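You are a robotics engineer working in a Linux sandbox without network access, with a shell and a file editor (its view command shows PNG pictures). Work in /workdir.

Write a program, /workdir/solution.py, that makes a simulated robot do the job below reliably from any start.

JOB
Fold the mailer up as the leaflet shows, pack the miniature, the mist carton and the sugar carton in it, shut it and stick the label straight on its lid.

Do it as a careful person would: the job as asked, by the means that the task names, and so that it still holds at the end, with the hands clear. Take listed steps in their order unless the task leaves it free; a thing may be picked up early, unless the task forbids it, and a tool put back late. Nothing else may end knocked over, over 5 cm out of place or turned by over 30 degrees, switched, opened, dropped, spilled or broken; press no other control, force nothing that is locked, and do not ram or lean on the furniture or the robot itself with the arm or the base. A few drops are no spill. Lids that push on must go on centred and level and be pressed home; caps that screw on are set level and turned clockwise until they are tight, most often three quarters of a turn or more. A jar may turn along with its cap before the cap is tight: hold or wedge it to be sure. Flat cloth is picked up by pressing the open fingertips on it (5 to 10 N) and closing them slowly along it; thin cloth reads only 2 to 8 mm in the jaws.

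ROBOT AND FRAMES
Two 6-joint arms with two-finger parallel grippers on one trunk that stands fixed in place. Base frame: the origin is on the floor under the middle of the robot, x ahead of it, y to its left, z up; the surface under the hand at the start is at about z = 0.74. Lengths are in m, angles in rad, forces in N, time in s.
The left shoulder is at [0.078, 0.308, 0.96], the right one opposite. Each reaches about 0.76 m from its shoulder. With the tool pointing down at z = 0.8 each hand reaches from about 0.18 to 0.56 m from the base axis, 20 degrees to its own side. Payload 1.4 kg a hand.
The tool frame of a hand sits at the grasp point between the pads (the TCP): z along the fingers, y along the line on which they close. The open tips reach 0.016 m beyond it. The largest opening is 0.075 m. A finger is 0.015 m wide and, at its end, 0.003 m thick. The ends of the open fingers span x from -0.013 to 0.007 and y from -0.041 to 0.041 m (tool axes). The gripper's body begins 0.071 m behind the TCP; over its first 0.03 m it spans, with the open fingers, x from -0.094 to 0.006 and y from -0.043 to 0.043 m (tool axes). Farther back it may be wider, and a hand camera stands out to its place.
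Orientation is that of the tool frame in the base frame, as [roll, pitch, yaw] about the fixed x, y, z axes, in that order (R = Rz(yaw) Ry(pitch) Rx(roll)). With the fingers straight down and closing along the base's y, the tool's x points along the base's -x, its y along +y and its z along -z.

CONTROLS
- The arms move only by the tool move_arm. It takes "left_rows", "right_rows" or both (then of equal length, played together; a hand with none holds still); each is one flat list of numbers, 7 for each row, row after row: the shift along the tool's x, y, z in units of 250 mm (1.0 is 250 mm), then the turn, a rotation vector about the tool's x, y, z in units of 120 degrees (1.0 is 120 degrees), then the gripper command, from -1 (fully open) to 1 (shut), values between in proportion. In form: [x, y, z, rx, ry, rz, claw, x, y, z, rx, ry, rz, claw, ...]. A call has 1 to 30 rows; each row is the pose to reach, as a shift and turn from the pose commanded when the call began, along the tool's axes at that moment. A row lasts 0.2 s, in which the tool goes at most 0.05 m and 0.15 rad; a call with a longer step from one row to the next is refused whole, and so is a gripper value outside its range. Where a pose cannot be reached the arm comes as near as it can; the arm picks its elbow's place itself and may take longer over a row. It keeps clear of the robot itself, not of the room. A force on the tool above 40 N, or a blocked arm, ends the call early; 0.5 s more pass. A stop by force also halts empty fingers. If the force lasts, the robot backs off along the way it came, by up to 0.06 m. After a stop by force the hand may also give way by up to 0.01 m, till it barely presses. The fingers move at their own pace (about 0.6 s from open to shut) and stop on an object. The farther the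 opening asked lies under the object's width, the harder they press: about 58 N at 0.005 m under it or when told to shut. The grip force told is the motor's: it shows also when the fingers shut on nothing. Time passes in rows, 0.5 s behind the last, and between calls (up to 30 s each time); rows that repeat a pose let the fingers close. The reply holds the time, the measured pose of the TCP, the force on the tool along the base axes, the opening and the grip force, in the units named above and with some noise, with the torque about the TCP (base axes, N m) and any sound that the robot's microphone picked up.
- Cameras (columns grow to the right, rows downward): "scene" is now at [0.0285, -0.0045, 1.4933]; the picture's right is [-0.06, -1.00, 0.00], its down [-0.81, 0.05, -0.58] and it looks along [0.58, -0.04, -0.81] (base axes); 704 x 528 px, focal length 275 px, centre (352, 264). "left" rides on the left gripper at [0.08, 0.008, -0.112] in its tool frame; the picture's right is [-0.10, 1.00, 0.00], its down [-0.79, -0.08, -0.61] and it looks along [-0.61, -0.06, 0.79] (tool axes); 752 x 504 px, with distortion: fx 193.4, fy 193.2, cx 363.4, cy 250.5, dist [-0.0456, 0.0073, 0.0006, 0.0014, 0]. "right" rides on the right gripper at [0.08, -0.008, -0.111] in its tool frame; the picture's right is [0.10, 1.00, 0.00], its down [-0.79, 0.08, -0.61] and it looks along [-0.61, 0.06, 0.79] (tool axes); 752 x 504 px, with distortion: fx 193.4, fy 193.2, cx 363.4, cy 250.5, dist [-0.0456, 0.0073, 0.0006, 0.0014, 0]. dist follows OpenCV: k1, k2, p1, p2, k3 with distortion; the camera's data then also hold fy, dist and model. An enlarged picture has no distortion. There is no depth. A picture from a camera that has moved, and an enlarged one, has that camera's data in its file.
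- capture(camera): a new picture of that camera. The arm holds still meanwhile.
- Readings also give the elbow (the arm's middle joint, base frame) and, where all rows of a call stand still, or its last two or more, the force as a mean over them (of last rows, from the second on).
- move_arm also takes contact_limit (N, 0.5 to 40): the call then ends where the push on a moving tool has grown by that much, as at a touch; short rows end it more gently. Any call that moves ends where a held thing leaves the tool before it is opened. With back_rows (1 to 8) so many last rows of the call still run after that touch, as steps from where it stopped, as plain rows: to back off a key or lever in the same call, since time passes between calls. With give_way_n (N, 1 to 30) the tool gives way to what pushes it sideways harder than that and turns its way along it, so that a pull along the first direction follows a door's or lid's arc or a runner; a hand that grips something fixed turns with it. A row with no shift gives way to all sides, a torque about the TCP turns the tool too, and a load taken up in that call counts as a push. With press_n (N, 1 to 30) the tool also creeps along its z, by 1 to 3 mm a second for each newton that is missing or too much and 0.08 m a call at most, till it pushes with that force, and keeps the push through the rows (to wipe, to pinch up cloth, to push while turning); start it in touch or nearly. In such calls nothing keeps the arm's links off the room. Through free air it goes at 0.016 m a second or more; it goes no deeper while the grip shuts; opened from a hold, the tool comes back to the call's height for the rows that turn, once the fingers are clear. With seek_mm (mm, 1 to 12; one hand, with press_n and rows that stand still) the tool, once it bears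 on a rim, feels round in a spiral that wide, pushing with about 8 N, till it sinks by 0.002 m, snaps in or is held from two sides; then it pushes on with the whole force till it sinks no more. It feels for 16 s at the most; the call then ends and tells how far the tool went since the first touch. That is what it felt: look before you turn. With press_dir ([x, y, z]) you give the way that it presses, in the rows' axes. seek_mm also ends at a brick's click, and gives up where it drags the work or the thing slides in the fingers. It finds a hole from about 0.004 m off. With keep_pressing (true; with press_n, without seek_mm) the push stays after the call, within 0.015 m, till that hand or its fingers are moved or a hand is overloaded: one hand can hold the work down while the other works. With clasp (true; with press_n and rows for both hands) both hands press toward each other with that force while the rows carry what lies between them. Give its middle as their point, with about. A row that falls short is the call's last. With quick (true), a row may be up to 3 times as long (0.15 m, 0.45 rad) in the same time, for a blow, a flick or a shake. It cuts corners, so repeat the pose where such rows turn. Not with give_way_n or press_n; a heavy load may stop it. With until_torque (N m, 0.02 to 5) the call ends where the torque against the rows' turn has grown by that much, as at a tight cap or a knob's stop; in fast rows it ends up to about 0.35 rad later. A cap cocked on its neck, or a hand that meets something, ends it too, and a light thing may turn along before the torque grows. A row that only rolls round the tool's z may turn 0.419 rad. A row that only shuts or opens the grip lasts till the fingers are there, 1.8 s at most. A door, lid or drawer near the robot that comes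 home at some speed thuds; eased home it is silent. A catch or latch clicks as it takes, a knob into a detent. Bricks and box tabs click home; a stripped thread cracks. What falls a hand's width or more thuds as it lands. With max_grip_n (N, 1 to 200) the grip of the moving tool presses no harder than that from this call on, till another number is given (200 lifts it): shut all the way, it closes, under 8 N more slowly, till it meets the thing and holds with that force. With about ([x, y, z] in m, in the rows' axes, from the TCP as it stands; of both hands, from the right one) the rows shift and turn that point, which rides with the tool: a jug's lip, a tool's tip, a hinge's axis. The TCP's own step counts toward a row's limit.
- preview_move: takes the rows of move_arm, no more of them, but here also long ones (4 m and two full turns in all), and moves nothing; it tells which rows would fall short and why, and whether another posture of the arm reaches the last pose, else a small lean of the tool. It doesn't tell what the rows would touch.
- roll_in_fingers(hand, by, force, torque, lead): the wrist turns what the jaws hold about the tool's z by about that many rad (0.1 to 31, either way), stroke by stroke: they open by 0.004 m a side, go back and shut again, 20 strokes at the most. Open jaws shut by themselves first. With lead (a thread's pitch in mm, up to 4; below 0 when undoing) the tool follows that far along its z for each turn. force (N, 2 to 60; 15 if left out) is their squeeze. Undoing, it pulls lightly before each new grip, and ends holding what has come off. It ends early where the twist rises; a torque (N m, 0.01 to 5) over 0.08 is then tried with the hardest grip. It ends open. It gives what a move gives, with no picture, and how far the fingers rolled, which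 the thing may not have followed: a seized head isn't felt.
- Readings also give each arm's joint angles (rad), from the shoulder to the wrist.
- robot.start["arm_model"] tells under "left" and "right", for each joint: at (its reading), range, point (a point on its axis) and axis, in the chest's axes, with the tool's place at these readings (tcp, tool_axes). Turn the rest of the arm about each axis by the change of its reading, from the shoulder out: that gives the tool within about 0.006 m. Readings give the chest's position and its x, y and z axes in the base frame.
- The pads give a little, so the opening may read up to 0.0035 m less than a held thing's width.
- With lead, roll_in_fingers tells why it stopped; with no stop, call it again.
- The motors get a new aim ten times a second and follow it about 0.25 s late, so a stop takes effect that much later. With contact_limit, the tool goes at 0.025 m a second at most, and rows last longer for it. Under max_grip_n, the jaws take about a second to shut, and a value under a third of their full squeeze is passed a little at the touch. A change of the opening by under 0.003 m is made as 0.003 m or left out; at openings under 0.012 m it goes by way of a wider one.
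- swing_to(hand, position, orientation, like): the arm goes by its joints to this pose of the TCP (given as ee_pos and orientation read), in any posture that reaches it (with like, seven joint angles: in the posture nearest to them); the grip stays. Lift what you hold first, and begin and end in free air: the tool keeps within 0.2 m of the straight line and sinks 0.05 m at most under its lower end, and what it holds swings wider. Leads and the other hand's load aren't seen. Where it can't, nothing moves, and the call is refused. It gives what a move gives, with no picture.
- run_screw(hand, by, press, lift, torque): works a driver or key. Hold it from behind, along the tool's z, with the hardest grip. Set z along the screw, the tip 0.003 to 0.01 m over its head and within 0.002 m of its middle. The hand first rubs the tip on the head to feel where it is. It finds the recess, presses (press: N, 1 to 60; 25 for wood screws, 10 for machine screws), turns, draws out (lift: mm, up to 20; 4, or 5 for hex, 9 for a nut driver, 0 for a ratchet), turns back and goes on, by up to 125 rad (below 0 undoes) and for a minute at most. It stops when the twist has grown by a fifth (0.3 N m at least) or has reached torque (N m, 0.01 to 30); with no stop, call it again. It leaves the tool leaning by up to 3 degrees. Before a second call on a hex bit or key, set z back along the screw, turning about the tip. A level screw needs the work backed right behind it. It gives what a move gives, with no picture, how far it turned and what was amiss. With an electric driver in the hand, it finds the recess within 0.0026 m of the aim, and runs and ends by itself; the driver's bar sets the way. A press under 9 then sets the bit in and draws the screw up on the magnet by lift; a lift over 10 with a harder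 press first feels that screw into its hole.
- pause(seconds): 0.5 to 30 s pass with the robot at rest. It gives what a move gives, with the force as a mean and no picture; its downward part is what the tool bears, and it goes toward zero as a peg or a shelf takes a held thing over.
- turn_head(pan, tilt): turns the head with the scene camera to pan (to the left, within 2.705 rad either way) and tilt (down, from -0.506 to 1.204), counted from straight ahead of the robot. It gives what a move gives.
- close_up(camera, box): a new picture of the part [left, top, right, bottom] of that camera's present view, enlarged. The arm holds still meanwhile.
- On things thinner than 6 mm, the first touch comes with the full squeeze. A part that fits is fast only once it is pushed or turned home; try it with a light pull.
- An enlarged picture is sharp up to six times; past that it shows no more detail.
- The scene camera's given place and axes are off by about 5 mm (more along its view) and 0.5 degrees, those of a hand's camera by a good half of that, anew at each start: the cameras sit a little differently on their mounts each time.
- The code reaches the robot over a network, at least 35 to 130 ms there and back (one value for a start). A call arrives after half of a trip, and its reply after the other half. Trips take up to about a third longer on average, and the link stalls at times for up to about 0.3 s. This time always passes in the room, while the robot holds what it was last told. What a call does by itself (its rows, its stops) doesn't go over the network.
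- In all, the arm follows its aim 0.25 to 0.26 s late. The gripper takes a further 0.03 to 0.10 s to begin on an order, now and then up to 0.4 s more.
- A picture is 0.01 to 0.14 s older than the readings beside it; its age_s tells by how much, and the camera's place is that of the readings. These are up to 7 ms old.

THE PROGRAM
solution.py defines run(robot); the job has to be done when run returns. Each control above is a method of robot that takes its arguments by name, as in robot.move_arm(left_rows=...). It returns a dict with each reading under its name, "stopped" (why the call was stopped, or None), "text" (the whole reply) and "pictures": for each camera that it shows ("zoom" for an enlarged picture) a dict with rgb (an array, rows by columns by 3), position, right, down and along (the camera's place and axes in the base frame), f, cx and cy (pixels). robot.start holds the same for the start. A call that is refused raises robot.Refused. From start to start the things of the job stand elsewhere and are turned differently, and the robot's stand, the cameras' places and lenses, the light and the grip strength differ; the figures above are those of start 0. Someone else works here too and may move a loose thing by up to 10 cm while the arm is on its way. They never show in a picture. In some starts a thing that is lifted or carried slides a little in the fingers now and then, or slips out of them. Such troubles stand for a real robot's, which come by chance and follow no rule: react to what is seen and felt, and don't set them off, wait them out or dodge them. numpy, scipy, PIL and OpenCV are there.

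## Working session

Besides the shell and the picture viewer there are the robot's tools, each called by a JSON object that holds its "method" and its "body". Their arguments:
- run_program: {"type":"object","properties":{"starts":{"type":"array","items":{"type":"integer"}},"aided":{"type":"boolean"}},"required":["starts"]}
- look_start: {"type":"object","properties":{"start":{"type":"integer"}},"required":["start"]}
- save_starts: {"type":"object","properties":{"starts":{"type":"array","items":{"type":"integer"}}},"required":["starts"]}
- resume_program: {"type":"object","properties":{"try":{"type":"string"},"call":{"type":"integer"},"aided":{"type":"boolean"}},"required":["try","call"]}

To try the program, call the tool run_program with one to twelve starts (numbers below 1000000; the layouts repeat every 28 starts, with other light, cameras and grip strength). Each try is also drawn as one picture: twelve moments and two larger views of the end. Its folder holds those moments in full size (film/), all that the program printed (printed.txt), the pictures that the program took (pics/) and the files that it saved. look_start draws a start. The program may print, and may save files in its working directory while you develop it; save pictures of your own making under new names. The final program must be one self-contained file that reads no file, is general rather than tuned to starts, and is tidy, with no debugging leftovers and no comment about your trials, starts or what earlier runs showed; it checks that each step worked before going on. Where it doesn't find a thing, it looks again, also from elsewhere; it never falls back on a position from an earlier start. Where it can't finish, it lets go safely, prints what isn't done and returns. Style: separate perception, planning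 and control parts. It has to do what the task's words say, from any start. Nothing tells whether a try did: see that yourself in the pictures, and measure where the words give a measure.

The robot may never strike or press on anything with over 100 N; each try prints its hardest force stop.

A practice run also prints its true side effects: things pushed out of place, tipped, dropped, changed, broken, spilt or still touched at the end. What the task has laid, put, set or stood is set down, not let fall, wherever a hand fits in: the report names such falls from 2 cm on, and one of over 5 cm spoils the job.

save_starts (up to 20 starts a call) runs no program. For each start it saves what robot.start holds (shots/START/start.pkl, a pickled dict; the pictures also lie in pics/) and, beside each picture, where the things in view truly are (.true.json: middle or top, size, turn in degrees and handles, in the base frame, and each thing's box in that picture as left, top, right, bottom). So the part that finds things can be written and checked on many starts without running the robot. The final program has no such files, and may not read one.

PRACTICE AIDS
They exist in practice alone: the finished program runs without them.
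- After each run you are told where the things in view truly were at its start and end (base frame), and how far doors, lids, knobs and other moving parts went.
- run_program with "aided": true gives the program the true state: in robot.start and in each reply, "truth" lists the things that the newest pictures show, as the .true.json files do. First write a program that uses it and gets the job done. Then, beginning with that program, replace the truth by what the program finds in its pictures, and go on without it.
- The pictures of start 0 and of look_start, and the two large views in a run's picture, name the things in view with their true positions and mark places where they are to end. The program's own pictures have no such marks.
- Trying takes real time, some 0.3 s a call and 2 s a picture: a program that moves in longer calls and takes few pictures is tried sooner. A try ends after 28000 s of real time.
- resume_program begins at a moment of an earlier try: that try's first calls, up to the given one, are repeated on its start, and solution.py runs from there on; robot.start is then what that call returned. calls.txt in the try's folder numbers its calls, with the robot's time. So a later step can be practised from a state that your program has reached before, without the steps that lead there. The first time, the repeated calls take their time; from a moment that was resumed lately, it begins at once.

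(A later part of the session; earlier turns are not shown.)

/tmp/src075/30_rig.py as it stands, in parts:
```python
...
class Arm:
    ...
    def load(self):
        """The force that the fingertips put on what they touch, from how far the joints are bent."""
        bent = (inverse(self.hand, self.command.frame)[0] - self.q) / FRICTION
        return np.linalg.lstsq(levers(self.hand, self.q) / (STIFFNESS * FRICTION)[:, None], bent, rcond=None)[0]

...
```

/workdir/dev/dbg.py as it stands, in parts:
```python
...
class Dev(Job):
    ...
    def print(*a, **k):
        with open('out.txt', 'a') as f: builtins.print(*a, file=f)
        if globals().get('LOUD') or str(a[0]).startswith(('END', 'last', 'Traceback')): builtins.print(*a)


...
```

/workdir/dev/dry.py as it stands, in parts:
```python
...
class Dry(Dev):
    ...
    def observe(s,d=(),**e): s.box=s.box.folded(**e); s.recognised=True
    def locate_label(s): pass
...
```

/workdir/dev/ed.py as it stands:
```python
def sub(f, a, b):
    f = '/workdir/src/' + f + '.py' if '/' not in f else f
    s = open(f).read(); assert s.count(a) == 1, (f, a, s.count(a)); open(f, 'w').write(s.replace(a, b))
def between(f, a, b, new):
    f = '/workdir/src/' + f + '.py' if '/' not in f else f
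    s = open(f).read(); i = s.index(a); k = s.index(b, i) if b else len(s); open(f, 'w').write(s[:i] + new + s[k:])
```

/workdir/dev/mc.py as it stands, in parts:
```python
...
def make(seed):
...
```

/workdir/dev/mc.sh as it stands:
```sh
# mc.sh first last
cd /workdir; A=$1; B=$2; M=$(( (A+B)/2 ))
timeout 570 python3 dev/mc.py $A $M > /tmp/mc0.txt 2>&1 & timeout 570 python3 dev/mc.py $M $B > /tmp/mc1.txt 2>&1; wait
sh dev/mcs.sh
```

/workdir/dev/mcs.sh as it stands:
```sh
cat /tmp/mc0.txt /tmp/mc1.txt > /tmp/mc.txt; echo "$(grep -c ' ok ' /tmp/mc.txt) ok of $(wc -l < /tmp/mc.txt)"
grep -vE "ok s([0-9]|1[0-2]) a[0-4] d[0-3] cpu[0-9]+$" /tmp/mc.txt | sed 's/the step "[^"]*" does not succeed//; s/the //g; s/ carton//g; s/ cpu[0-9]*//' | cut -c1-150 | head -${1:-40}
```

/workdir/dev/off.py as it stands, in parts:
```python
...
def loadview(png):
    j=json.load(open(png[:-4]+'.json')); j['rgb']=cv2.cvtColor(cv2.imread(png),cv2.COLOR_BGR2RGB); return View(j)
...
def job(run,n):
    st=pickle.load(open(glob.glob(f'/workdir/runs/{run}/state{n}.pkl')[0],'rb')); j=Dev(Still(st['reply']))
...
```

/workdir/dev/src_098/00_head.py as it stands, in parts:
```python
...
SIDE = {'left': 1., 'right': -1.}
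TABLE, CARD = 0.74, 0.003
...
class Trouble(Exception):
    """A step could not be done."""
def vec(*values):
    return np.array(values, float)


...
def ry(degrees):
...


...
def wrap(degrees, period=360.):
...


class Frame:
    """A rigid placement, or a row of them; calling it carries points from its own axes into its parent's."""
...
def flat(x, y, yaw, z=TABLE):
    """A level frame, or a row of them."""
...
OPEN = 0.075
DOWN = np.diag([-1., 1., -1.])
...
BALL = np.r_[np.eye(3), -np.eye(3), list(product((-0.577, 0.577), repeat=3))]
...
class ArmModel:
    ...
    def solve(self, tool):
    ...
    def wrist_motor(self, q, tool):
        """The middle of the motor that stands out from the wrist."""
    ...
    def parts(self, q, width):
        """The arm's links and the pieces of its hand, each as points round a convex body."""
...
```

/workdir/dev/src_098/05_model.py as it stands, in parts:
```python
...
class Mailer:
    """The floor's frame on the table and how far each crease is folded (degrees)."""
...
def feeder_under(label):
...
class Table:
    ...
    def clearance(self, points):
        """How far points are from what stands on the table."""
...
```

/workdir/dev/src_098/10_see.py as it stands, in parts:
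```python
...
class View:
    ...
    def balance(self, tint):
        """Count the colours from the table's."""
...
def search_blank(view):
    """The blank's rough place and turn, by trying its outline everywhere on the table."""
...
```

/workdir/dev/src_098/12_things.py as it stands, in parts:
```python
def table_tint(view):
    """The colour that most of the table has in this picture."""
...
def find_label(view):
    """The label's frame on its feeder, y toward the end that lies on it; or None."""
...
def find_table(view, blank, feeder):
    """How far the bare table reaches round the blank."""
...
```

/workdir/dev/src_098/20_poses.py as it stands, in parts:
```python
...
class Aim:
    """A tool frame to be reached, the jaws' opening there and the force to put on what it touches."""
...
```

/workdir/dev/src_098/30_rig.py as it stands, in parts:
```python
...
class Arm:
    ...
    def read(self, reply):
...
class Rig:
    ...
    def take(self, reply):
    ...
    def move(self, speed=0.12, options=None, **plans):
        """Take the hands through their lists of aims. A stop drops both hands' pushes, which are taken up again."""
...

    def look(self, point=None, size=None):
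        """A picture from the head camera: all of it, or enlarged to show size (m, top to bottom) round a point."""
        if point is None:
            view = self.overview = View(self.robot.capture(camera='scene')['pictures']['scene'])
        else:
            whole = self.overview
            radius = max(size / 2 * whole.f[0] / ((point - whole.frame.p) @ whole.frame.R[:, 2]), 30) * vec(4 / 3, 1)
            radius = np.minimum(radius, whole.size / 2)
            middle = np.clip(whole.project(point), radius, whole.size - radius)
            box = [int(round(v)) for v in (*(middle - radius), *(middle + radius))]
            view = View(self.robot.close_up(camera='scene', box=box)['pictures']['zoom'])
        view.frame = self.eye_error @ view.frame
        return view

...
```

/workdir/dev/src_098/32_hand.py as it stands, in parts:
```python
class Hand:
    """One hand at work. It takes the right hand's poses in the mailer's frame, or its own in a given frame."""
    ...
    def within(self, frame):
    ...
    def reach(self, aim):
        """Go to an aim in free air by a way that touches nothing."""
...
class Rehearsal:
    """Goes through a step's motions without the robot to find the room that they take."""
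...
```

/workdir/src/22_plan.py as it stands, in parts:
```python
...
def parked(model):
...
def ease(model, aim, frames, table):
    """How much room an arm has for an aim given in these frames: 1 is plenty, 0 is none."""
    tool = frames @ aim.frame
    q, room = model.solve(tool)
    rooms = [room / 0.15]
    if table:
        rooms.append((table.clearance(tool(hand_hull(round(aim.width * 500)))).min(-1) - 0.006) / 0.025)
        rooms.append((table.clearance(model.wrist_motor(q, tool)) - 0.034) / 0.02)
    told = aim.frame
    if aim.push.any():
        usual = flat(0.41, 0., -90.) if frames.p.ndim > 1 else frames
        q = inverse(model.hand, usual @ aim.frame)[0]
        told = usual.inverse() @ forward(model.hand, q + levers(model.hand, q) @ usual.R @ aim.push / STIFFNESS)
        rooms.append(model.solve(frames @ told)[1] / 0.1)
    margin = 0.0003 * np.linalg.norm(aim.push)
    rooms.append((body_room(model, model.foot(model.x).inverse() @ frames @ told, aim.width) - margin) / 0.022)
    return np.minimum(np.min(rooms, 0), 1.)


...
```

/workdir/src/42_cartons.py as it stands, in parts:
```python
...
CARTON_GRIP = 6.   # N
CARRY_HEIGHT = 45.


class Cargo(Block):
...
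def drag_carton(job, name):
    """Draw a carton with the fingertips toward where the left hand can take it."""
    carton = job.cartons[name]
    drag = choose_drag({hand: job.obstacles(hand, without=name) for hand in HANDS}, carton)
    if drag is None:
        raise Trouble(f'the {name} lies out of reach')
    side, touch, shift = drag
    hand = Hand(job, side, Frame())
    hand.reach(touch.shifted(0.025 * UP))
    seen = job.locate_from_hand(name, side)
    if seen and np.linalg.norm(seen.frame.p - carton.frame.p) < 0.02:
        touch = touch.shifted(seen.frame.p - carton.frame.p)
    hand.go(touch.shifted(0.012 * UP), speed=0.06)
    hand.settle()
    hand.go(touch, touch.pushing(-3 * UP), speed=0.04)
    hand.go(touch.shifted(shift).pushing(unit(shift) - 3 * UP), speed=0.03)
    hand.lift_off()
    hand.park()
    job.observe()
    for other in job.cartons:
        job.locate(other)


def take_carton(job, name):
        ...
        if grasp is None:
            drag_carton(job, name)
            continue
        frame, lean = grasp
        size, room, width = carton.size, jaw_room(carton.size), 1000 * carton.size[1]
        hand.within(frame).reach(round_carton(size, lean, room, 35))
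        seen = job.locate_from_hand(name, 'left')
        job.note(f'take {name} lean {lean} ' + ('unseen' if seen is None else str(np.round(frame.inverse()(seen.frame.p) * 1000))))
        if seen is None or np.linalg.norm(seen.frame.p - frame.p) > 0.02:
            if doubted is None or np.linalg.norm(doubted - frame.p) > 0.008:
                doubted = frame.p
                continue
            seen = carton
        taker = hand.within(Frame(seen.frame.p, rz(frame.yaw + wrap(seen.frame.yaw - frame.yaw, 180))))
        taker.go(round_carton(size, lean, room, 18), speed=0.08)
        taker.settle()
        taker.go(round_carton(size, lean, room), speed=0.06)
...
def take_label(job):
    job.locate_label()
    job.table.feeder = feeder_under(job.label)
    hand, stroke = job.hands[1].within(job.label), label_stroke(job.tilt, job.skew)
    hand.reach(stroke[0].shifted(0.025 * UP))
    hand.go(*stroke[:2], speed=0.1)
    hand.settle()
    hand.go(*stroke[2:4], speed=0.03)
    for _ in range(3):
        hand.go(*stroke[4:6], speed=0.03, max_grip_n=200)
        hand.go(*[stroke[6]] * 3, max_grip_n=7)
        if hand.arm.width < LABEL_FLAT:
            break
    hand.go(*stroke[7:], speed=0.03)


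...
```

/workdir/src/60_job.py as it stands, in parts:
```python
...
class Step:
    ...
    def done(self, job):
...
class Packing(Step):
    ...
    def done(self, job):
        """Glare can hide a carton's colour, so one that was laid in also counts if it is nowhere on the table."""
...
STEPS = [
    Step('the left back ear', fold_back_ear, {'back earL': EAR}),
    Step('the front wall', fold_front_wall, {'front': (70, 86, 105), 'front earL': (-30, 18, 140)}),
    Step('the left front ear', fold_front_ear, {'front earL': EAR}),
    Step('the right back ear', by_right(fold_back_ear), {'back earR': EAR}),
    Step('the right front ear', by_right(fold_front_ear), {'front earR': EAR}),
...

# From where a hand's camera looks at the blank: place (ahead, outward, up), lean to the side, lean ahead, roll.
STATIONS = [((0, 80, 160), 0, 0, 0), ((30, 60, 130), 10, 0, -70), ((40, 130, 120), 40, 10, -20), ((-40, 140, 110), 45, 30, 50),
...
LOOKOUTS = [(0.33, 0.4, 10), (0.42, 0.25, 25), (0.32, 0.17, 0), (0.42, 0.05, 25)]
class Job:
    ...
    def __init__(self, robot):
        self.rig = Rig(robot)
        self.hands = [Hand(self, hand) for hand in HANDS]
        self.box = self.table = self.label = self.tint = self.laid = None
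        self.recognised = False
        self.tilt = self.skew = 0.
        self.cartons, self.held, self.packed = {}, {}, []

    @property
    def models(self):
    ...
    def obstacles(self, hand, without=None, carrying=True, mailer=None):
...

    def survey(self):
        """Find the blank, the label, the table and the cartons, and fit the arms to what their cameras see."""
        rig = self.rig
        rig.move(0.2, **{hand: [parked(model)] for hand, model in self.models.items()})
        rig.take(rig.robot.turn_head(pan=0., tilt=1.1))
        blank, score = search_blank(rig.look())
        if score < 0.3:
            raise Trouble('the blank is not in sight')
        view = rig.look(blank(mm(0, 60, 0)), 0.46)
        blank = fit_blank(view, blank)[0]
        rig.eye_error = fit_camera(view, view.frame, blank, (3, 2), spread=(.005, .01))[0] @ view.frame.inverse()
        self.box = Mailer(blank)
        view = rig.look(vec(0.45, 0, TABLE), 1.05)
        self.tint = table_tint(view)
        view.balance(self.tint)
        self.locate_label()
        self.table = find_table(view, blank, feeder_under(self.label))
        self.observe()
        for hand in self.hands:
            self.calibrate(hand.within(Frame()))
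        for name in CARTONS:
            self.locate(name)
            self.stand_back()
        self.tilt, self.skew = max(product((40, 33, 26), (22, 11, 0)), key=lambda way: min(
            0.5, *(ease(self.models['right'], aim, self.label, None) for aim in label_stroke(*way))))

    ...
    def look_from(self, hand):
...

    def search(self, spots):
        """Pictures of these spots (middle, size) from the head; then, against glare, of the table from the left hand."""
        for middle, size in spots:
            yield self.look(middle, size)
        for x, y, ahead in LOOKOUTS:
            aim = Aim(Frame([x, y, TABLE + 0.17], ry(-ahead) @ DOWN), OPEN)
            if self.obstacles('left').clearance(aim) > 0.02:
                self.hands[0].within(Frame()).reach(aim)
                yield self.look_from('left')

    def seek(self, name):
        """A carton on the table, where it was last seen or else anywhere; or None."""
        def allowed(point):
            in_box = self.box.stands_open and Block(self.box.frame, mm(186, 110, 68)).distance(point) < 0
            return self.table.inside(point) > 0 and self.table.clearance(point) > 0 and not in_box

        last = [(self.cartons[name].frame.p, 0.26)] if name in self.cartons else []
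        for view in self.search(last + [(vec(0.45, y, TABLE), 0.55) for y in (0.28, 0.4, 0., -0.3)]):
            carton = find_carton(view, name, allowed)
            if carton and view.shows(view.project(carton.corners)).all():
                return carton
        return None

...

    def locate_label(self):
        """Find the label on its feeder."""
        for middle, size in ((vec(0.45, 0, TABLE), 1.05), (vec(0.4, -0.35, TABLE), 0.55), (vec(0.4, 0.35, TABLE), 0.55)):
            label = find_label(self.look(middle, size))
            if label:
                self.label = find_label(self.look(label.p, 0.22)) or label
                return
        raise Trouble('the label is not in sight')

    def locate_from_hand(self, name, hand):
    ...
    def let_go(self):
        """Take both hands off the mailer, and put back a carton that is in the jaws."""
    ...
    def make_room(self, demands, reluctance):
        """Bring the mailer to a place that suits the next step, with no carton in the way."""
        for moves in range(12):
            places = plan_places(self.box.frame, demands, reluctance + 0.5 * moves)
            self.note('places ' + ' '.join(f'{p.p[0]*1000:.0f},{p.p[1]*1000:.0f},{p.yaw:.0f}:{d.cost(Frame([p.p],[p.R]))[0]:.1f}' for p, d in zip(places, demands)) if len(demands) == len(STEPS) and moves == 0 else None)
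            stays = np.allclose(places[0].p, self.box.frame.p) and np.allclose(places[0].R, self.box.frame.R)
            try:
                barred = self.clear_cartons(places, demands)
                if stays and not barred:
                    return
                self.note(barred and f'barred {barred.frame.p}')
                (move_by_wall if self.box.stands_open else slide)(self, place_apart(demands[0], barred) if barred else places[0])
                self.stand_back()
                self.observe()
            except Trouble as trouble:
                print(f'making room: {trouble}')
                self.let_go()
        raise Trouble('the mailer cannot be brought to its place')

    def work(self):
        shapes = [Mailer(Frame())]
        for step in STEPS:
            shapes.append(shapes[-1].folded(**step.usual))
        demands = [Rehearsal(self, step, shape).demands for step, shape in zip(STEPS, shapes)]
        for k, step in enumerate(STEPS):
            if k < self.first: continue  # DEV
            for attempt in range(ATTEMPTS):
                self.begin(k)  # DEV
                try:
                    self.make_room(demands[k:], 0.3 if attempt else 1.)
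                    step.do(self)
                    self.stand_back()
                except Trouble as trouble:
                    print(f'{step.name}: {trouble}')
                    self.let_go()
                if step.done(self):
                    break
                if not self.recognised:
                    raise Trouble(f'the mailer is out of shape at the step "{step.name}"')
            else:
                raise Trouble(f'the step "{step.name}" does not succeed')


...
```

```bash
cd /workdir && python3 - <<'E'
exec(open('/workdir/dev/ed.py').read())
sub('42_cartons',"CARRY_HEIGHT = 45.\n","CARRY_HEIGHT = 45.\nSAME_PLACE = 0.025   # how far a hand's camera and the head's may disagree about a carton that has not been moved, m\n")
sub('42_cartons',"if seen and np.linalg.norm(seen.frame.p - carton.frame.p) < 0.02:","if seen and np.linalg.norm(seen.frame.p - carton.frame.p) < SAME_PLACE:")
sub('42_cartons',"np.linalg.norm(seen.frame.p - frame.p) > 0.02:","np.linalg.norm(seen.frame.p - frame.p) > SAME_PLACE:")
E
python3 dev/mc.py v 25 2>&1 | cut -c1-260 | head -20; grep -n "class Panel" -A32 src/20_poses.py
```

```text
front 0.23 left 0.63 [0.85 0.85 0.75 0.58 0.58] box 0.42,-0.12,-77 label 0.37,-0.49,-107 0.49,0.27,107 0.29,0.27,91 0.37,0.33,121 margin -0.002
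   0 places 403,-60,-90:0.1 403,-60,-90:0.0 403,-60,-90:0.0 403,-60,-90:0.0 403,-60,-90:0.0 403,-60,-90:0.3 390,-0,-80:0.0 390,-0,-80:0.0 390,-0,-80:0.0 390,-0,-80:0.0 390,-0,-80:0.0 390,-0,-90:0.0 403,-40,-90:0.0 403,-40,-90:0.0 403,-40,-90:0.0
   0 slid 8/8 to [ 0.403 -0.06 ] -90
   HIT left ['fold_back_ear:52', 'swing_over:36'] -0.002 [0.6145 0.1539 0.908 ] [0.308, 0.084, 0.064, -0.002, 0.043, 0.182, 0.03, 0.063, 0.193, 0.126]
   1 slid 4/4 to [ 0.403 -0.06 ] -90
   3 slid 4/4 to [ 0.403 -0.06 ] -90
   5 aside miniature [0.485 0.37  0.74 ] -60
   6 drawn 10/10 to [ 0.39 -0.  ] -80
   11 drawn 5/5 to [ 0.39 -0.  ] -90
   12 drawn 5/5 to [ 0.403 -0.04 ] -90
25 ok s6 a1 d0 cpu15 hit0
```

```bash
cd /workdir && sed -n 76,112p src/20_poses.py; grep -n "class Table" -A32 src/05_model.py; cat > /tmp/t.py <<'E'
import sys; sys.argv=['x']
__name__='x'
exec(open('/workdir/dev/mc.py').read())
j=make(25); F=flat(0.403,-0.06,-90); m=j.models['left']
R=Rehearsal(j,STEPS[0],Mailer(Frame()))
for a in R.demands.aims['left']:
    t=F@a.frame; q,_=m.solve(t); P=m.parts(q,a.width)
    print((a.tips*1000).round(), round(float(ease(m,a,F,j.table)),2), m.wrist_motor(q,t), round(float(j.table.clearance(m.wrist_motor(q,t))),3), round(float(j.table.clearance(P[3]).min()),3))
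E
python3 /tmp/t.py | head -14
```

```text
class Sweep:
    """One open finger that takes a flat panel by its edge and swings it over its crease."""

    def __init__(self, crease, way, length, torque, lean, camera, width):
        self.crease, self.way, self.length, self.torque = vec(*crease, 1.5), way, length, torque
        self.lean, self.camera, self.width = lean, camera, width
        self.tilt = abs(vec(*lean, 0) @ way)

    def depth(self, angle):
        """How far the fingertip can overlap the edge at that angle without touching the table."""
        return min(12., (self.length * sin(angle) - 2.2 - 6 * sin(sum(self.lean) - self.tilt)) / cos(self.tilt))

    def at(self, angle, overlap, squeeze=0., press=1., clear=0., up=0.):
        """The fingertip overlaps the edge, squeezes toward the crease (N) and pushes press times what the crease takes."""
        along, across = self.way * cos(angle) + UP * sin(angle), UP * cos(angle) - self.way * sin(angle)
        if angle + self.tilt < 90:
            shaft, face = self.way * sin(self.tilt) + UP * cos(self.tilt), self.way * cos(self.tilt) - UP * sin(self.tilt)
            lever, place = self.length, self.length * along - 1.5 * across - overlap * shaft + 1.5 * face
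        else:
            lever, place = self.length - overlap, (self.length - overlap) * along - 3 * across
        push = press * self.torque / lever * across - squeeze * along
        return pose(self.crease + place + clear * self.way + up * UP, self.lean, self.camera, self.width, push, self.way)


FRONT_EAR_EDGE = Sweep((90, -76), OUT, 42, 50, (8, 0), 90, 40)
BACK_EAR_EDGE = Sweep((90, 76), OUT, 42, 50, (8, 0), 90, 40)
BACK_EAR = Sweep((90, 76), OUT, 42, 50, (28, 0), 90, 30)
FRONT_WALL = Sweep((45, -46.5), -BACK, 66.5, 170, (25, 30), 0, 30)


def under_front_ear(x, z, width):
    return pose((x, -80, z), (55, 0), 90, width, finger=-UP)


def on_front_ear(angle, width=0, up=0, wall=90):
126:class Table:
127-    """The table's front and left edges, and what stands on it: the feeder, and the leaflet or the wall behind."""
128-
129-    ACROSS = np.arange(-0.75, 0.75, 0.005)
130-
131-    def __init__(self, front, left, far, feeder):
132-        self.front, self.left, self.feeder = front, left, feeder
133-        far = np.where(self.ACROSS < left - 0.02, far, np.interp(left - 0.02, self.ACROSS, far))
134-        self.far = grey_erosion(far, structure=-3 * np.abs(np.arange(-0.1, 0.101, 0.005)))
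135-
136-    def inside(self, points):
137-        """How far points lie inside the edges."""
138-        return np.minimum(points[..., 0] - self.front, self.left - points[..., 1])
139-
140-    def clearance(self, points):
141-        """How far points are from what stands on the table."""
142-        behind = np.interp(points[..., 1], self.ACROSS, self.far) + 0.15 * (points[..., 2] - TABLE) - points[..., 0]
143-        return np.minimum(behind, self.feeder.distance(points))
144-
145-
146-# Height over the fingertip, the finger's two edges (tool x) and its thickness there, in mm.
147-FINGER = np.array([(0, -6, 4, 2.5), (4, -11, 6, 3), (16, -22, 6, 4.5), (28, -34, 6, 6), (48, -58, 6, 14), (60, -78, 6, 19),
148-                   (68, -98, 6, 22), (86, -98, 6, 22)]) / 1000
149-
150-
151-@lru_cache(maxsize=None)
152-def hand_pieces(half_opening):
153-    """Points on the fingers, the body, the motor, the camera and its stalk in the tool's frame (opening in mm)."""
154-    finger = []
155-    for up in np.r_[0:0.03:0.005, 0.03:0.087:0.008]:
156-        a, b, thick = (np.interp(up, FINGER[:, 0], FINGER[:, k]) for k in (1, 2, 3))
157-        finger += [(x, half_opening / 1000 + t, TIP - up) for x in np.linspace(a, b, 2 + int((b - a) / 0.014)) for t in (0, thick)]
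158-    motor = [(-0.044 + 0.03 * cos(a), 0.03 * sin(a), z) for a in range(0, 360, 45) for z in np.arange(-0.2, -0.095, 0.02)]
[-119.   76.   28.] 1.0 [0.6007 0.0506 0.9539] 0.277 0.214
[-119.   76.    3.] 1.0 [0.6007 0.0505 0.9289] 0.274 0.21
[-112.   76.    3.] 1.0 [0.6002 0.0425 0.929 ] 0.274 0.231
[-111.   76.   16.] 1.0 [0.6001 0.0407 0.9421] 0.276 0.238
[-105.   76.   28.] 1.0 [0.5998 0.0345 0.9541] 0.278 0.249
[-105.   76.   28.] 1.0 [0.5998 0.0345 0.9541] 0.278 0.249
[-130.   76.   28.] 1.0 [0.6014 0.0629 0.9533] 0.277 0.182
[-130.   76.   21.] 0.84 [0.6038 0.1322 0.935 ] 0.078 0.005
[-130.   76.    9.] 0.77 [0.6038 0.1321 0.923 ] 0.077 0.004
[-115.   76.    9.] 1.0 [0.6029 0.1148 0.9242] 0.13 0.04
[-115.   76.    9.] 1.0 [0.6029 0.1148 0.9242] 0.13 0.04
[-107.   76.   22.] 1.0 [0.6023 0.1054 0.9374] 0.161 0.069
[-93.  76.  31.] 1.0 [0.6014 0.0899 0.9481] 0.209 0.109
[-82.  76.  37.] 1.0 [0.6007 0.0773 0.9542] 0.249 0.143
```

```bash
cd /workdir && python3 - <<'E'
exec(open('/workdir/dev/ed.py').read())
sub('22_plan',"rooms.append((table.clearance(model.wrist_motor(q, tool)) - 0.034) / 0.02)","rooms.append(table.clearance(model.wrist_motor(q, tool)[..., None, :] + 0.034 * BALL).min(-1) / 0.02)")
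E
sh dev/mc.sh 400 470 | cut -c1-200
```

```text
62 ok of 63
413 FAIL@5  s7 a41 d1 [right hand cannot reach [ 0.548 -0.239  0]x1 [there is no room for mist]x11 [mailer cannot be brought to its place]x3 [there is
```

```bash
cd /workdir && TB=1 python3 dev/mc.py v 413 2>&1 | cut -c1-240 | head -40
```

```text
front 0.20 left 0.45 [0.82 0.67 0.58 0.58 0.58] box 0.31,-0.01,-60 label 0.28,-0.31,-68 0.32,0.34,58 0.42,0.41,107 0.52,0.28,58 margin -0.003
   0 places 308,-8,-60:2.9 378,-20,-100:27.7 353,20,-110:0.6 353,-80,-60:0.9 478,-160,-80:0.5 478,-160,-80:40.7 465,-80,-90:0.3 415,-0,-70:0.1 415,-0,-70:0.1 415,-0,-70:0.1 415,-0,-70:0.1 415,-0,-90:0.2 415,-0,-90:0.0 415,-0,-90:0.0 415,-0,
drag sugar carton left [-0.02    0.0346  0.    ] [ 0.26  0.   -0.97]
   0 aside sugar carton [0.47  0.295 0.74 ] 90
   1 aside miniature [0.32  0.355 0.74 ] 180
   1 slid 13/15 to [0.323 0.023] -94
   1 slid 8/8 to [ 0.378 -0.02 ] -100
   2 slid 7/7 to [0.353 0.02 ] -110
   3 aside miniature [0.29  0.415 0.74 ] 180
   3 slid 13/14 to [ 0.32  -0.036] -64
   3 slid 6/6 to [ 0.353 -0.08 ] -60
   4 slid 16/16 to [ 0.478 -0.16 ] -80
   AT ['fold_first_side:199', 'raise_back_wall:107']
the back and left walls: the right hand cannot reach [ 0.548 -0.239  0.81 ]
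DISTURB mist carton [0.4206 0.3455 0.74  ] 96
   5 aside mist carton [0.275 0.295 0.74 ] -90
   5 aside sugar carton [0.26 0.19 0.74] 90
   5 slid 19/19 to [0.44 0.14] -80
   AT ['put_aside:110']
making room: there is no room for the mist carton
   5 aside mist carton [0.275 0.295 0.74 ] -90
   AT ['put_aside:110']
making room: there is no room for the mist carton
   5 aside mist carton [0.275 0.295 0.74 ] -90
   AT ['put_aside:110']
making room: there is no room for the mist carton
   5 aside mist carton [0.275 0.295 0.74 ] -90
   AT ['put_aside:110']
making room: there is no room for the mist carton
   5 aside mist carton [0.275 0.295 0.74 ] -90
   AT ['put_aside:110']
making room: there is no room for the mist carton
   5 aside mist carton [0.275 0.295 0.74 ] -90
   AT ['put_aside:110']
making room: there is no room for the mist carton
   5 aside mist carton [0.275 0.295 0.74 ] -90
   AT ['put_aside:110']
making room: there is no room for the mist carton
   5 aside mist carton [0.275 0.295 0.74 ] -90
   AT ['put_aside:110']
```

```bash
cd /workdir && python3 dev/final.py && wc solution.py && sed -n 1,94p src/00_head.py && sed -n 1,125p src/05_model.py && awk 'length>140' solution.py | wc -l
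```

```text
unused local holds ['width']
unused local follow ['most', 'speed']
unused local lies_flat ['panel']
unused local label_offset ['expected']
2529 lines; longest 149
  2529  13976 118788 solution.py
"""Fold a roll-end mailer, pack three cartons in it, shut it and label it."""
import re
from contextlib import suppress
from functools import lru_cache
from itertools import cycle, product

import cv2
import numpy as np
from scipy.ndimage import binary_fill_holes, grey_closing, grey_erosion, map_coordinates
from scipy.optimize import least_squares, minimize
from scipy.spatial import ConvexHull, cKDTree
from scipy.spatial.transform import Rotation

# ----------------------------------------------------------------------------------------------
# Geometry
# ----------------------------------------------------------------------------------------------

HANDS = ('left', 'right')
SIDE = {'left': 1., 'right': -1.}
TABLE, CARD = 0.74, 0.003
OUT, BACK, UP = np.eye(3)


class Trouble(Exception):
    """A step could not be done."""


def vec(*values):
    return np.array(values, float)


def mm(*values):
    return np.array(values, float) / 1000


def unit(v):
    return np.asarray(v, float) / np.linalg.norm(v)


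def sin(degrees):
    return np.sin(np.radians(degrees))


def cos(degrees):
    return np.cos(np.radians(degrees))


def rotv(v):
    return cv2.Rodrigues(np.asarray(v, float))[0]


def logv(R):
    return Rotation.from_matrix(R).as_rotvec()


def rx(degrees):
    return rotv([np.radians(degrees), 0, 0])


def ry(degrees):
    return rotv([0, np.radians(degrees), 0])


def rz(degrees):
    return rotv([0, 0, np.radians(degrees)])


def wrap(degrees, period=360.):
    return (degrees + period / 2) % period - period / 2


class Frame:
    """A rigid placement, or a row of them; calling it carries points from its own axes into its parent's."""

    def __init__(self, p=(0, 0, 0), R=None):
        self.p = np.array(p, float)
        self.R = np.eye(3) if R is None else np.array(R, float)

    def __call__(self, points):
        return np.asarray(points, float) @ np.swapaxes(self.R, -1, -2) + (self.p if self.p.ndim == 1 else self.p[:, None])

    def __matmul__(self, other):
        return Frame(self.p + (self.R @ other.p[..., None])[..., 0], self.R @ other.R)

    def __getitem__(self, index):
        return Frame(self.p[index], self.R[index])

    def inverse(self):
        return Frame(-self.R.T @ self.p, self.R.T)

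    def nudged(self, x):
        """Shifted by x[:3] and turned about its own origin by x[3:6], in the parent's axes."""
        return Frame(self.p + x[:3], rotv(x[3:6]) @ self.R)



# ----------------------------------------------------------------------------------------------
# The mailer and the hands as shapes
# ----------------------------------------------------------------------------------------------

def mirrored(half):
    return half + [(-x, y) for x, y in half[::-1]]


def panel_table():
    """Each panel's parent, a point of its crease, the way it runs from there, and its outline (mm, lying flat)."""
    table = {
        'floor': (None, (0, 0), (0, 1), mirrored([(93.3, -46.5), (93.3, 46.5)])),
        'front': ('floor', (0, -46.5), (0, -1),
                  mirrored([(3, -102.3), (9, -106.5), (11, -113), (90.5, -113), (90.5, -46.5)])),
        'back': ('floor', (0, 46.5), (0, 1), mirrored([(90.5, 46.5), (90.5, 113.5)])),
        'lid': ('back', (0, 113.5), (0, 1), mirrored([(82.7, 113.5), (82.7, 203.4)])),
        'flap': ('lid', (0, 203.4), (0, 1), mirrored([(78, 203.4), (78, 241), (76, 250), (71, 258), (63, 263), (54, 265)]))}
    ear = [(90, 50), (128, 50), (132, 54), (132, 95.3), (107, 110.5), (90, 111.5)]
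    for side, s in (('L', -1), ('R', 1)):
        for name, parent, crease, outline in (
                ('front ear', 'front', 90, [(x, -y) for x, y in ear[::-1]]),
                ('back ear', 'back', 90, ear),
                ('outer', 'floor', 93.3, [(93.3, -48), (160.4, -48), (160.4, 48), (93.3, 48)]),
                ('top', 'outer' + side, 160.4, [(160.4, -44.3), (167.3, -44.2), (167.3, 44.2), (160.4, 44.3)]),
                ('inner', 'top' + side, 167.3, [(167.3, -44.2), (231.5, -41), (231.5, 41), (167.3, 44.2)]),
                ('wing', 'lid', 82.4, [(82.4, 116), (92, 117), (102, 120.3), (112, 126), (122, 133.8), (131, 142.5),
                                       (139.7, 153.5), (139.7, 176.5), (82.4, 196.5)])):
            table[name + side] = (parent, (s * crease, 0), (s, 0), [(s * x, y) for x, y in outline[::s]])
    return {name: (parent, mm(*crease, 1.5), vec(*way, 0), np.array([(x, y, 1.5) for x, y in outline]) / 1000)
            for name, (parent, crease, way, outline) in table.items()}


def lattice(low, high, step):
    axes = [np.linspace(a, b, max(2, int(np.ceil((b - a) / step)) + 1) if b > a else 1) for a, b in zip(low, high)]
    return np.stack(np.meshgrid(*axes), -1).reshape(-1, 3)


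def filled(polygon, step):
    """Points all over a level polygon."""
    border = np.float32(1000 * polygon[:, :2])
    inside = [p for p in lattice(polygon.min(0), polygon.max(0), step)
              if cv2.pointPolygonTest(border, (1000 * p[0], 1000 * p[1]), True) > -0.1]
    return np.vstack([polygon, inside])


PANELS = panel_table()
PANEL_POINTS = {name: filled(panel[3], 0.009) for name, panel in PANELS.items()}


class Mailer:
    """The floor's frame on the table and how far each crease is folded (degrees)."""

    def __init__(self, frame, angles=None):
        self.frame, self.angles = frame, {**dict.fromkeys(list(PANELS)[1:], 0.), **(angles or {})}
        self.places = {'floor': frame}

    def folded(self, **angles):
        return Mailer(self.frame, {**self.angles, **angles})

    @property
    def shut(self):
        return self.angles['lid'] > 75

    @property
    def stands_open(self):
        return self.angles['innerL'] > 60 and not self.shut

    @property
    def loose(self):
        """The creases that nothing holds at a known angle."""
        if self.angles['innerL'] > 60:
            return [] if self.shut else ['lid'] + [name for name in ('flap', 'wingL', 'wingR') if self.angles[name] > 20]
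        return [name for name, angle in self.angles.items() if max(angle, self.angles.get(PANELS[name][0], 0)) > 20]

    def place(self, name):
        """What carries a panel from the flat blank's axes to where it is."""
        if name not in self.places:
            parent, crease, way, _ = PANELS[name]
            turn = rotv(np.radians(self.angles[name]) * vec(way[1], -way[0], 0))
            self.places[name] = self.place(parent) @ Frame(crease - turn @ crease, turn)
        return self.places[name]

    def outline(self, name):
        return self.place(name)(PANELS[name][3])

    @property
    def corners(self):
        return np.vstack([self.outline(name) for name in PANELS])

    @property
    def points(self):
        return np.vstack([self.place(name)(points) for name, points in PANEL_POINTS.items()])


CARTONS = {'miniature': mm(98, 48, 20), 'mist carton': mm(98, 30, 17), 'sugar carton': mm(70, 50, 16)}
LABEL, FEEDER = mm(48, 66, 0), mm(120, 118, 75)


class Block:
    """A box that stands level; its frame lies in the middle of its foot."""

    def __init__(self, frame, size):
        self.frame, self.size = frame, np.array(size, float)

    @property
    def corners(self):
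        return self.frame(lattice((-0.5, -0.5, 0), (0.5, 0.5, 1), 1) * self.size)

    @property
    def points(self):
        return self.frame(lattice(self.size * (-0.5, -0.5, 0), self.size * (0.5, 0.5, 1), 0.009))

    def distance(self, points):
        """How far points are from it; negative inside."""
        beyond = np.abs(self.frame.inverse()(points) - self.size * (0, 0, 0.5)) - self.size / 2
        beyond[..., 2] = points[..., 2] - self.frame.p[2] - self.size[2]
        return np.linalg.norm(np.maximum(beyond, 0), axis=-1) + np.minimum(beyond.max(-1), 0)


def feeder_under(label):
    return Block(label @ Frame(vec(0, 0.05, -FEEDER[2])), FEEDER)


7
```

```bash
cd /workdir && python3 - <<'E'
exec(open('/workdir/dev/ed.py').read())
sub('60_job','''    def survey(self):
        """Find the blank, the label, the table and the cartons, and fit the arms to what their cameras see."""
        rig = self.rig
        rig.move(0.2, **{hand: [parked(model)] for hand, model in self.models.items()})
        rig.take(rig.robot.turn_head(pan=0., tilt=1.1))
        blank, score = search_blank(rig.look())
        if score < 0.3:
            raise Trouble('the blank is not in sight')
''','''    def overlook(self, pan, tilt):
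        """Turn the head that way and find the blank, the label and the table; gives whether they are in sight."""
        rig = self.rig
        rig.turn_head(pan, tilt)
        blank, score = search_blank(rig.look())
        if score < 0.3:
            return False
''')
sub('60_job','''        self.locate_label()
        self.table = find_table(view, blank, feeder_under(self.label))
        self.observe()
''','''        if not self.seek_label():
            return False
        self.table = find_table(view, blank, feeder_under(self.label))
        return True

    def survey(self):
        """Find the things of the job, and fit the arms to what their cameras see."""
        self.rig.move(0.2, **{hand: [parked(model)] for hand, model in self.models.items()})
        if not any(self.overlook(pan, tilt) for pan, tilt in HEAD_POSES):
            raise Trouble('the blank or the label is not in sight')
        self.observe()
''')
sub('60_job','''    def locate_label(self):
        """Find the label on its feeder."""
        for middle, size in ((vec(0.45, 0, TABLE), 1.05), (vec(0.4, -0.35, TABLE), 0.55), (vec(0.4, 0.35, TABLE), 0.55)):
            label = find_label(self.look(middle, size))
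            if label:
                self.label = find_label(self.look(label.p, 0.22)) or label
                return
        raise Trouble('the label is not in sight')
''','''    def seek_label(self):
        """Find the label on its feeder; gives whether it is there."""
        for view in self.search([(vec(0.45, 0, TABLE), 1.05), (vec(0.4, -0.35, TABLE), 0.55), (vec(0.4, 0.35, TABLE), 0.55)], 'right'):
            label = find_label(view)
            if label:
                self.label = find_label(self.look(label.p, 0.22)) or label
                return True
        return False
''')
sub('42_cartons','''    job.locate_label()
''','''    if not job.seek_label():
        raise Trouble('the label is not in sight')
''')
sub('60_job','''    def search(self, spots):
        """Pictures of these spots (middle, size) from the head; then, against glare, of the table from the left hand."""
        for middle, size in spots:
            yield self.look(middle, size)
        for x, y, ahead in LOOKOUTS:
            aim = Aim(Frame([x, y, TABLE + 0.17], ry(-ahead) @ DOWN), OPEN)
            if self.obstacles('left').clearance(aim) > 0.02:
                self.hands[0].within(Frame()).reach(aim)
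                yield self.look_from('left')
''','''    def search(self, spots, hand):
        """Pictures of these spots (middle, size) from the head; then, against glare, of the table from a hand."""
        for middle, size in spots:
            yield self.look(middle, size)
        for x, y, ahead in LOOKOUTS if self.table else ():
            aim = Aim(Frame([x, y * SIDE[hand], TABLE + 0.17], ry(-ahead) @ DOWN), OPEN)
            if self.obstacles(hand).clearance(aim) > 0.02:
                Hand(self, hand, Frame()).reach(aim)
                yield self.look_from(hand)
''')
sub('60_job',"for y in (0.28, 0.4, 0., -0.3)]):","for y in (0.28, 0.4, 0., -0.3)], 'left'):")
sub('60_job',"# From where a hand's camera looks at the blank","HEAD_POSES = [(0., 1.1), (-0.25, 1.05), (0.2, 0.95)]   # pan and tilt\n# From where a hand's camera looks at the blank")
sub('30_rig','''    def look(self, point=None, size=None):''','''    def turn_head(self, pan, tilt):
        self.take(self.robot.turn_head(pan=pan, tilt=tilt))
        self.eye_error = Frame()

    def look(self, point=None, size=None):''')
sub('60_job',"        self.cartons, self.held, self.packed = {}, {}, []\n","        self.cartons, self.held, self.packed = {}, {}, []\n        self.undone = [step.name for step in STEPS]\n")
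sub('60_job','''                if step.done(self):
                    break
''','''                if step.done(self):
                    self.undone.remove(step.name)
                    break
''')
sub('60_job','''    except Trouble as trouble:
        print(f'The job is not finished: {trouble}.')''','''    except (Trouble, robot.Refused) as trouble:
        if job.table:
            with suppress(Trouble, robot.Refused):
                job.let_go()
        print(f'The job is not finished: {trouble}. Not done: {", ".join(job.undone)}.')''')
E
sed -i 's/def locate_label(s): *pass/def seek_label(s): return True/' dev/dry.py; grep -n "_label" dev/dry.py dev/mc.py; cat > /tmp/t.py <<'E'
exec(open('/workdir/dev/off.py').read())
ok=n=0
for i in list(range(0,20))+list(range(56,76)):
    if not os.path.exists(f'/workdir/shots/{i}'): continue
    T={t['name']:t for t in json.load(open(f'/workdir/shots/{i}/pics/000_right.true.json'))['things']}
    v=loadview(f'/workdir/shots/{i}/pics/000_right.png'); v.balance(table_tint(v)); f=find_label(v)
    t=T.get('label'); print(i, 'none' if f is None else ((f.p-t['centre'])[:2]*1000).round().tolist()+[round(float(wrap(f.yaw-t['yaw'])))] if t else 'FALSE', '' if t else '(hidden)', end=' | ')
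E
python3 /tmp/t.py; sed -n 1,45p src/12_things.py
```

```text
dev/dry.py:30:    def seek_label(s): return True
0 [-12.0, -2.0, -1]  | 1 [13.0, 25.0, 0]  | 2 [0.0, -5.0, -1]  | 3 [30.0, -4.0, 5]  | 4 none  | 5 [-1.0, -12.0, -1]  | 6 [-5.0, 17.0, -3]  | 7 [0.0, -13.0, -6]  | 8 [-7.0, 3.0, 0]  | 9 [36.0, 8.0, 0]  | 10 none  | 11 [4.0, -36.0, 1]  | 12 [11.0, 16.0, 4]  | 13 [1.0, -3.0, 0]  | 14 [13.0, 11.0, 6]  | 15 none  | 16 [-13.0, -2.0, 0]  | 17 [8.0, -20.0, 3]  | 18 [0.0, -9.0, -3]  | 19 [7.0, -11.0, -2]  | 56 [-26.0, 5.0, -5]  | 57 none  | 58 [-5.0, -8.0, -1]  | 59 [21.0, -2.0, 5]  | 60 [14.0, -33.0, 1]  | 61 [-6.0, 4.0, -3]  | 62 [-3.0, 16.0, -3]  | 63 [-30.0, 3.0, -5]  | 64 [-4.0, 3.0, -1]  | 65 [25.0, 0.0, 3]  | 66 none  | 67 [8.0, -33.0, 2]  | 68 none  | 69 [-8.0, 10.0, 53]  | 70 [13.0, 13.0, 5]  | 71 [-3.0, 21.0, -3]  | 72 [-8.0, -2.0, 0]  | 73 [9.0, -16.0, 4]  | 74 [3.0, -6.0, -3]  | 75 [-15.0, 15.0, -2]  | 

def table_tint(view):
    """The colour that most of the table has in this picture."""
    pixels = view.project(lattice((0.3, -0.5, TABLE), (0.7, 0.5, TABLE), 0.008))
    column, row = pixels[view.shows(pixels)].astype(int).T
    red, yellow, light = (image[row, column] for image in (view.red, view.yellow, view.light))
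    usable = (light > 70) & ~view.glaring[row, column] & (yellow > 0.05)
    colours = np.c_[red, yellow][usable][::4]
    near = np.abs(colours[:, None] - colours).max(2) < 0.025
    crowded = near.sum(1) > 0.3 * near.sum(1).max()
    least_brown = colours.sum(1) < colours[crowded].sum(1).min() + 0.11
    return np.median(colours[crowded & least_brown], 0)


def colour_mask(view, name):
    if name == 'label':
        white = view.light * ((view.yellow < -0.06) & (view.red < 0.03))
        return white > np.maximum(95, 0.75 * cv2.dilate(white, np.ones((121, 121))))
    if name == 'mist carton':
        return (view.red < -0.15) & (view.yellow > -0.08) & (view.light > 35)
    reddish = (view.red - np.minimum(view.yellow, 0.22) > 0.09) & (view.red > 0.12) & (view.light > 25)
    blue = np.exp(-0.16 - view.yellow)
    hue = (1 - blue) / np.maximum(np.exp(0.07 + view.red) - blue, 1e-3)
    return reddish & ((hue < 0.2) == (name == 'sugar carton'))


def fit_block(view, outline, size, base):
    """The block of that size, standing at that height, whose outline in the picture is most like this one."""
    outline = np.float32(outline)
    area = cv2.contourArea(outline)

    def mismatch(x):
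        hull = cv2.convexHull(np.float32(view.project(Block(Frame([*x[:2] / 1000, base], rz(x[2])), size).corners)))
        common = cv2.intersectConvexConvex(hull, outline)[0]
        return 1 - common / (area + cv2.contourArea(hull) - common)

    middle, sides, turn = cv2.minAreaRect(np.float32(1000 * view.cast(outline, base + size[2] / 2)[:, :2]))
    start = vec(*middle, turn + 90 * (sides[0] < sides[1]) - 90 * (size[0] < size[1]))
    fit = minimize(mismatch, start, method='Nelder-Mead',
                   options={'initial_simplex': start + np.r_[np.zeros((1, 3)), 4 * np.eye(3)], 'xatol': 0.1, 'fatol': 1e-3})
    return 1 - fit.fun, Block(Frame([*fit.x[:2] / 1000, base], rz(fit.x[2])), size)


def patch_outlines(view, name, base):
```

```bash
cd /workdir && (python3 dev/mc.py l 16 22 34 & python3 dev/mc.py l 8 25 211; wait) 2>&1 | cut -c1-200; python3 dev/final.py && cp solution.py dev/sol_102.py && rm -rf dev/src_102 && cp -r src dev/src_102 && grep -n "note(\|DEV\|truth\|pickle\|open(" solution.py | head; tail -32 solution.py
```

```text
8 ok s4 a4 d0 cpu16
16 ok s8 a1 d1 cpu21
25 ok s6 a1 d0 cpu16
22 ok s7 a2 d0 cpu19
211 ok s10 a2 d1 cpu23
34 ok s9 a2 d1 cpu22 pushed
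unused local holds ['width']
unused local follow ['speed', 'most']
unused local lies_flat ['panel']
unused local label_offset ['expected']
2547 lines; longest 149
306:    def stands_open(self):
        shapes = [Mailer(Frame())]
        for step in STEPS:
            shapes.append(shapes[-1].folded(**step.usual))
        demands = [Rehearsal(self, step, shape).demands for step, shape in zip(STEPS, shapes)]
        for k, step in enumerate(STEPS):
            for attempt in range(ATTEMPTS):
                try:
                    self.make_room(demands[k:], 0.3 if attempt else 1.)
                    step.do(self)
                    self.stand_back()
                except Trouble as trouble:
                    print(f'{step.name}: {trouble}')
                    self.let_go()
                if step.done(self):
                    self.undone.remove(step.name)
                    break
                if not self.recognised:
                    raise Trouble(f'the mailer is out of shape at the step "{step.name}"')
            else:
                raise Trouble(f'the step "{step.name}" does not succeed')


def run(robot):
    job = Job(robot)
    try:
        job.survey()
        job.work()
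    except (Trouble, robot.Refused) as trouble:
        if job.table:
            with suppress(Trouble, robot.Refused):
                job.let_go()
        print(f'The job is not finished: {trouble}. Not done: {", ".join(job.undone)}.')
```

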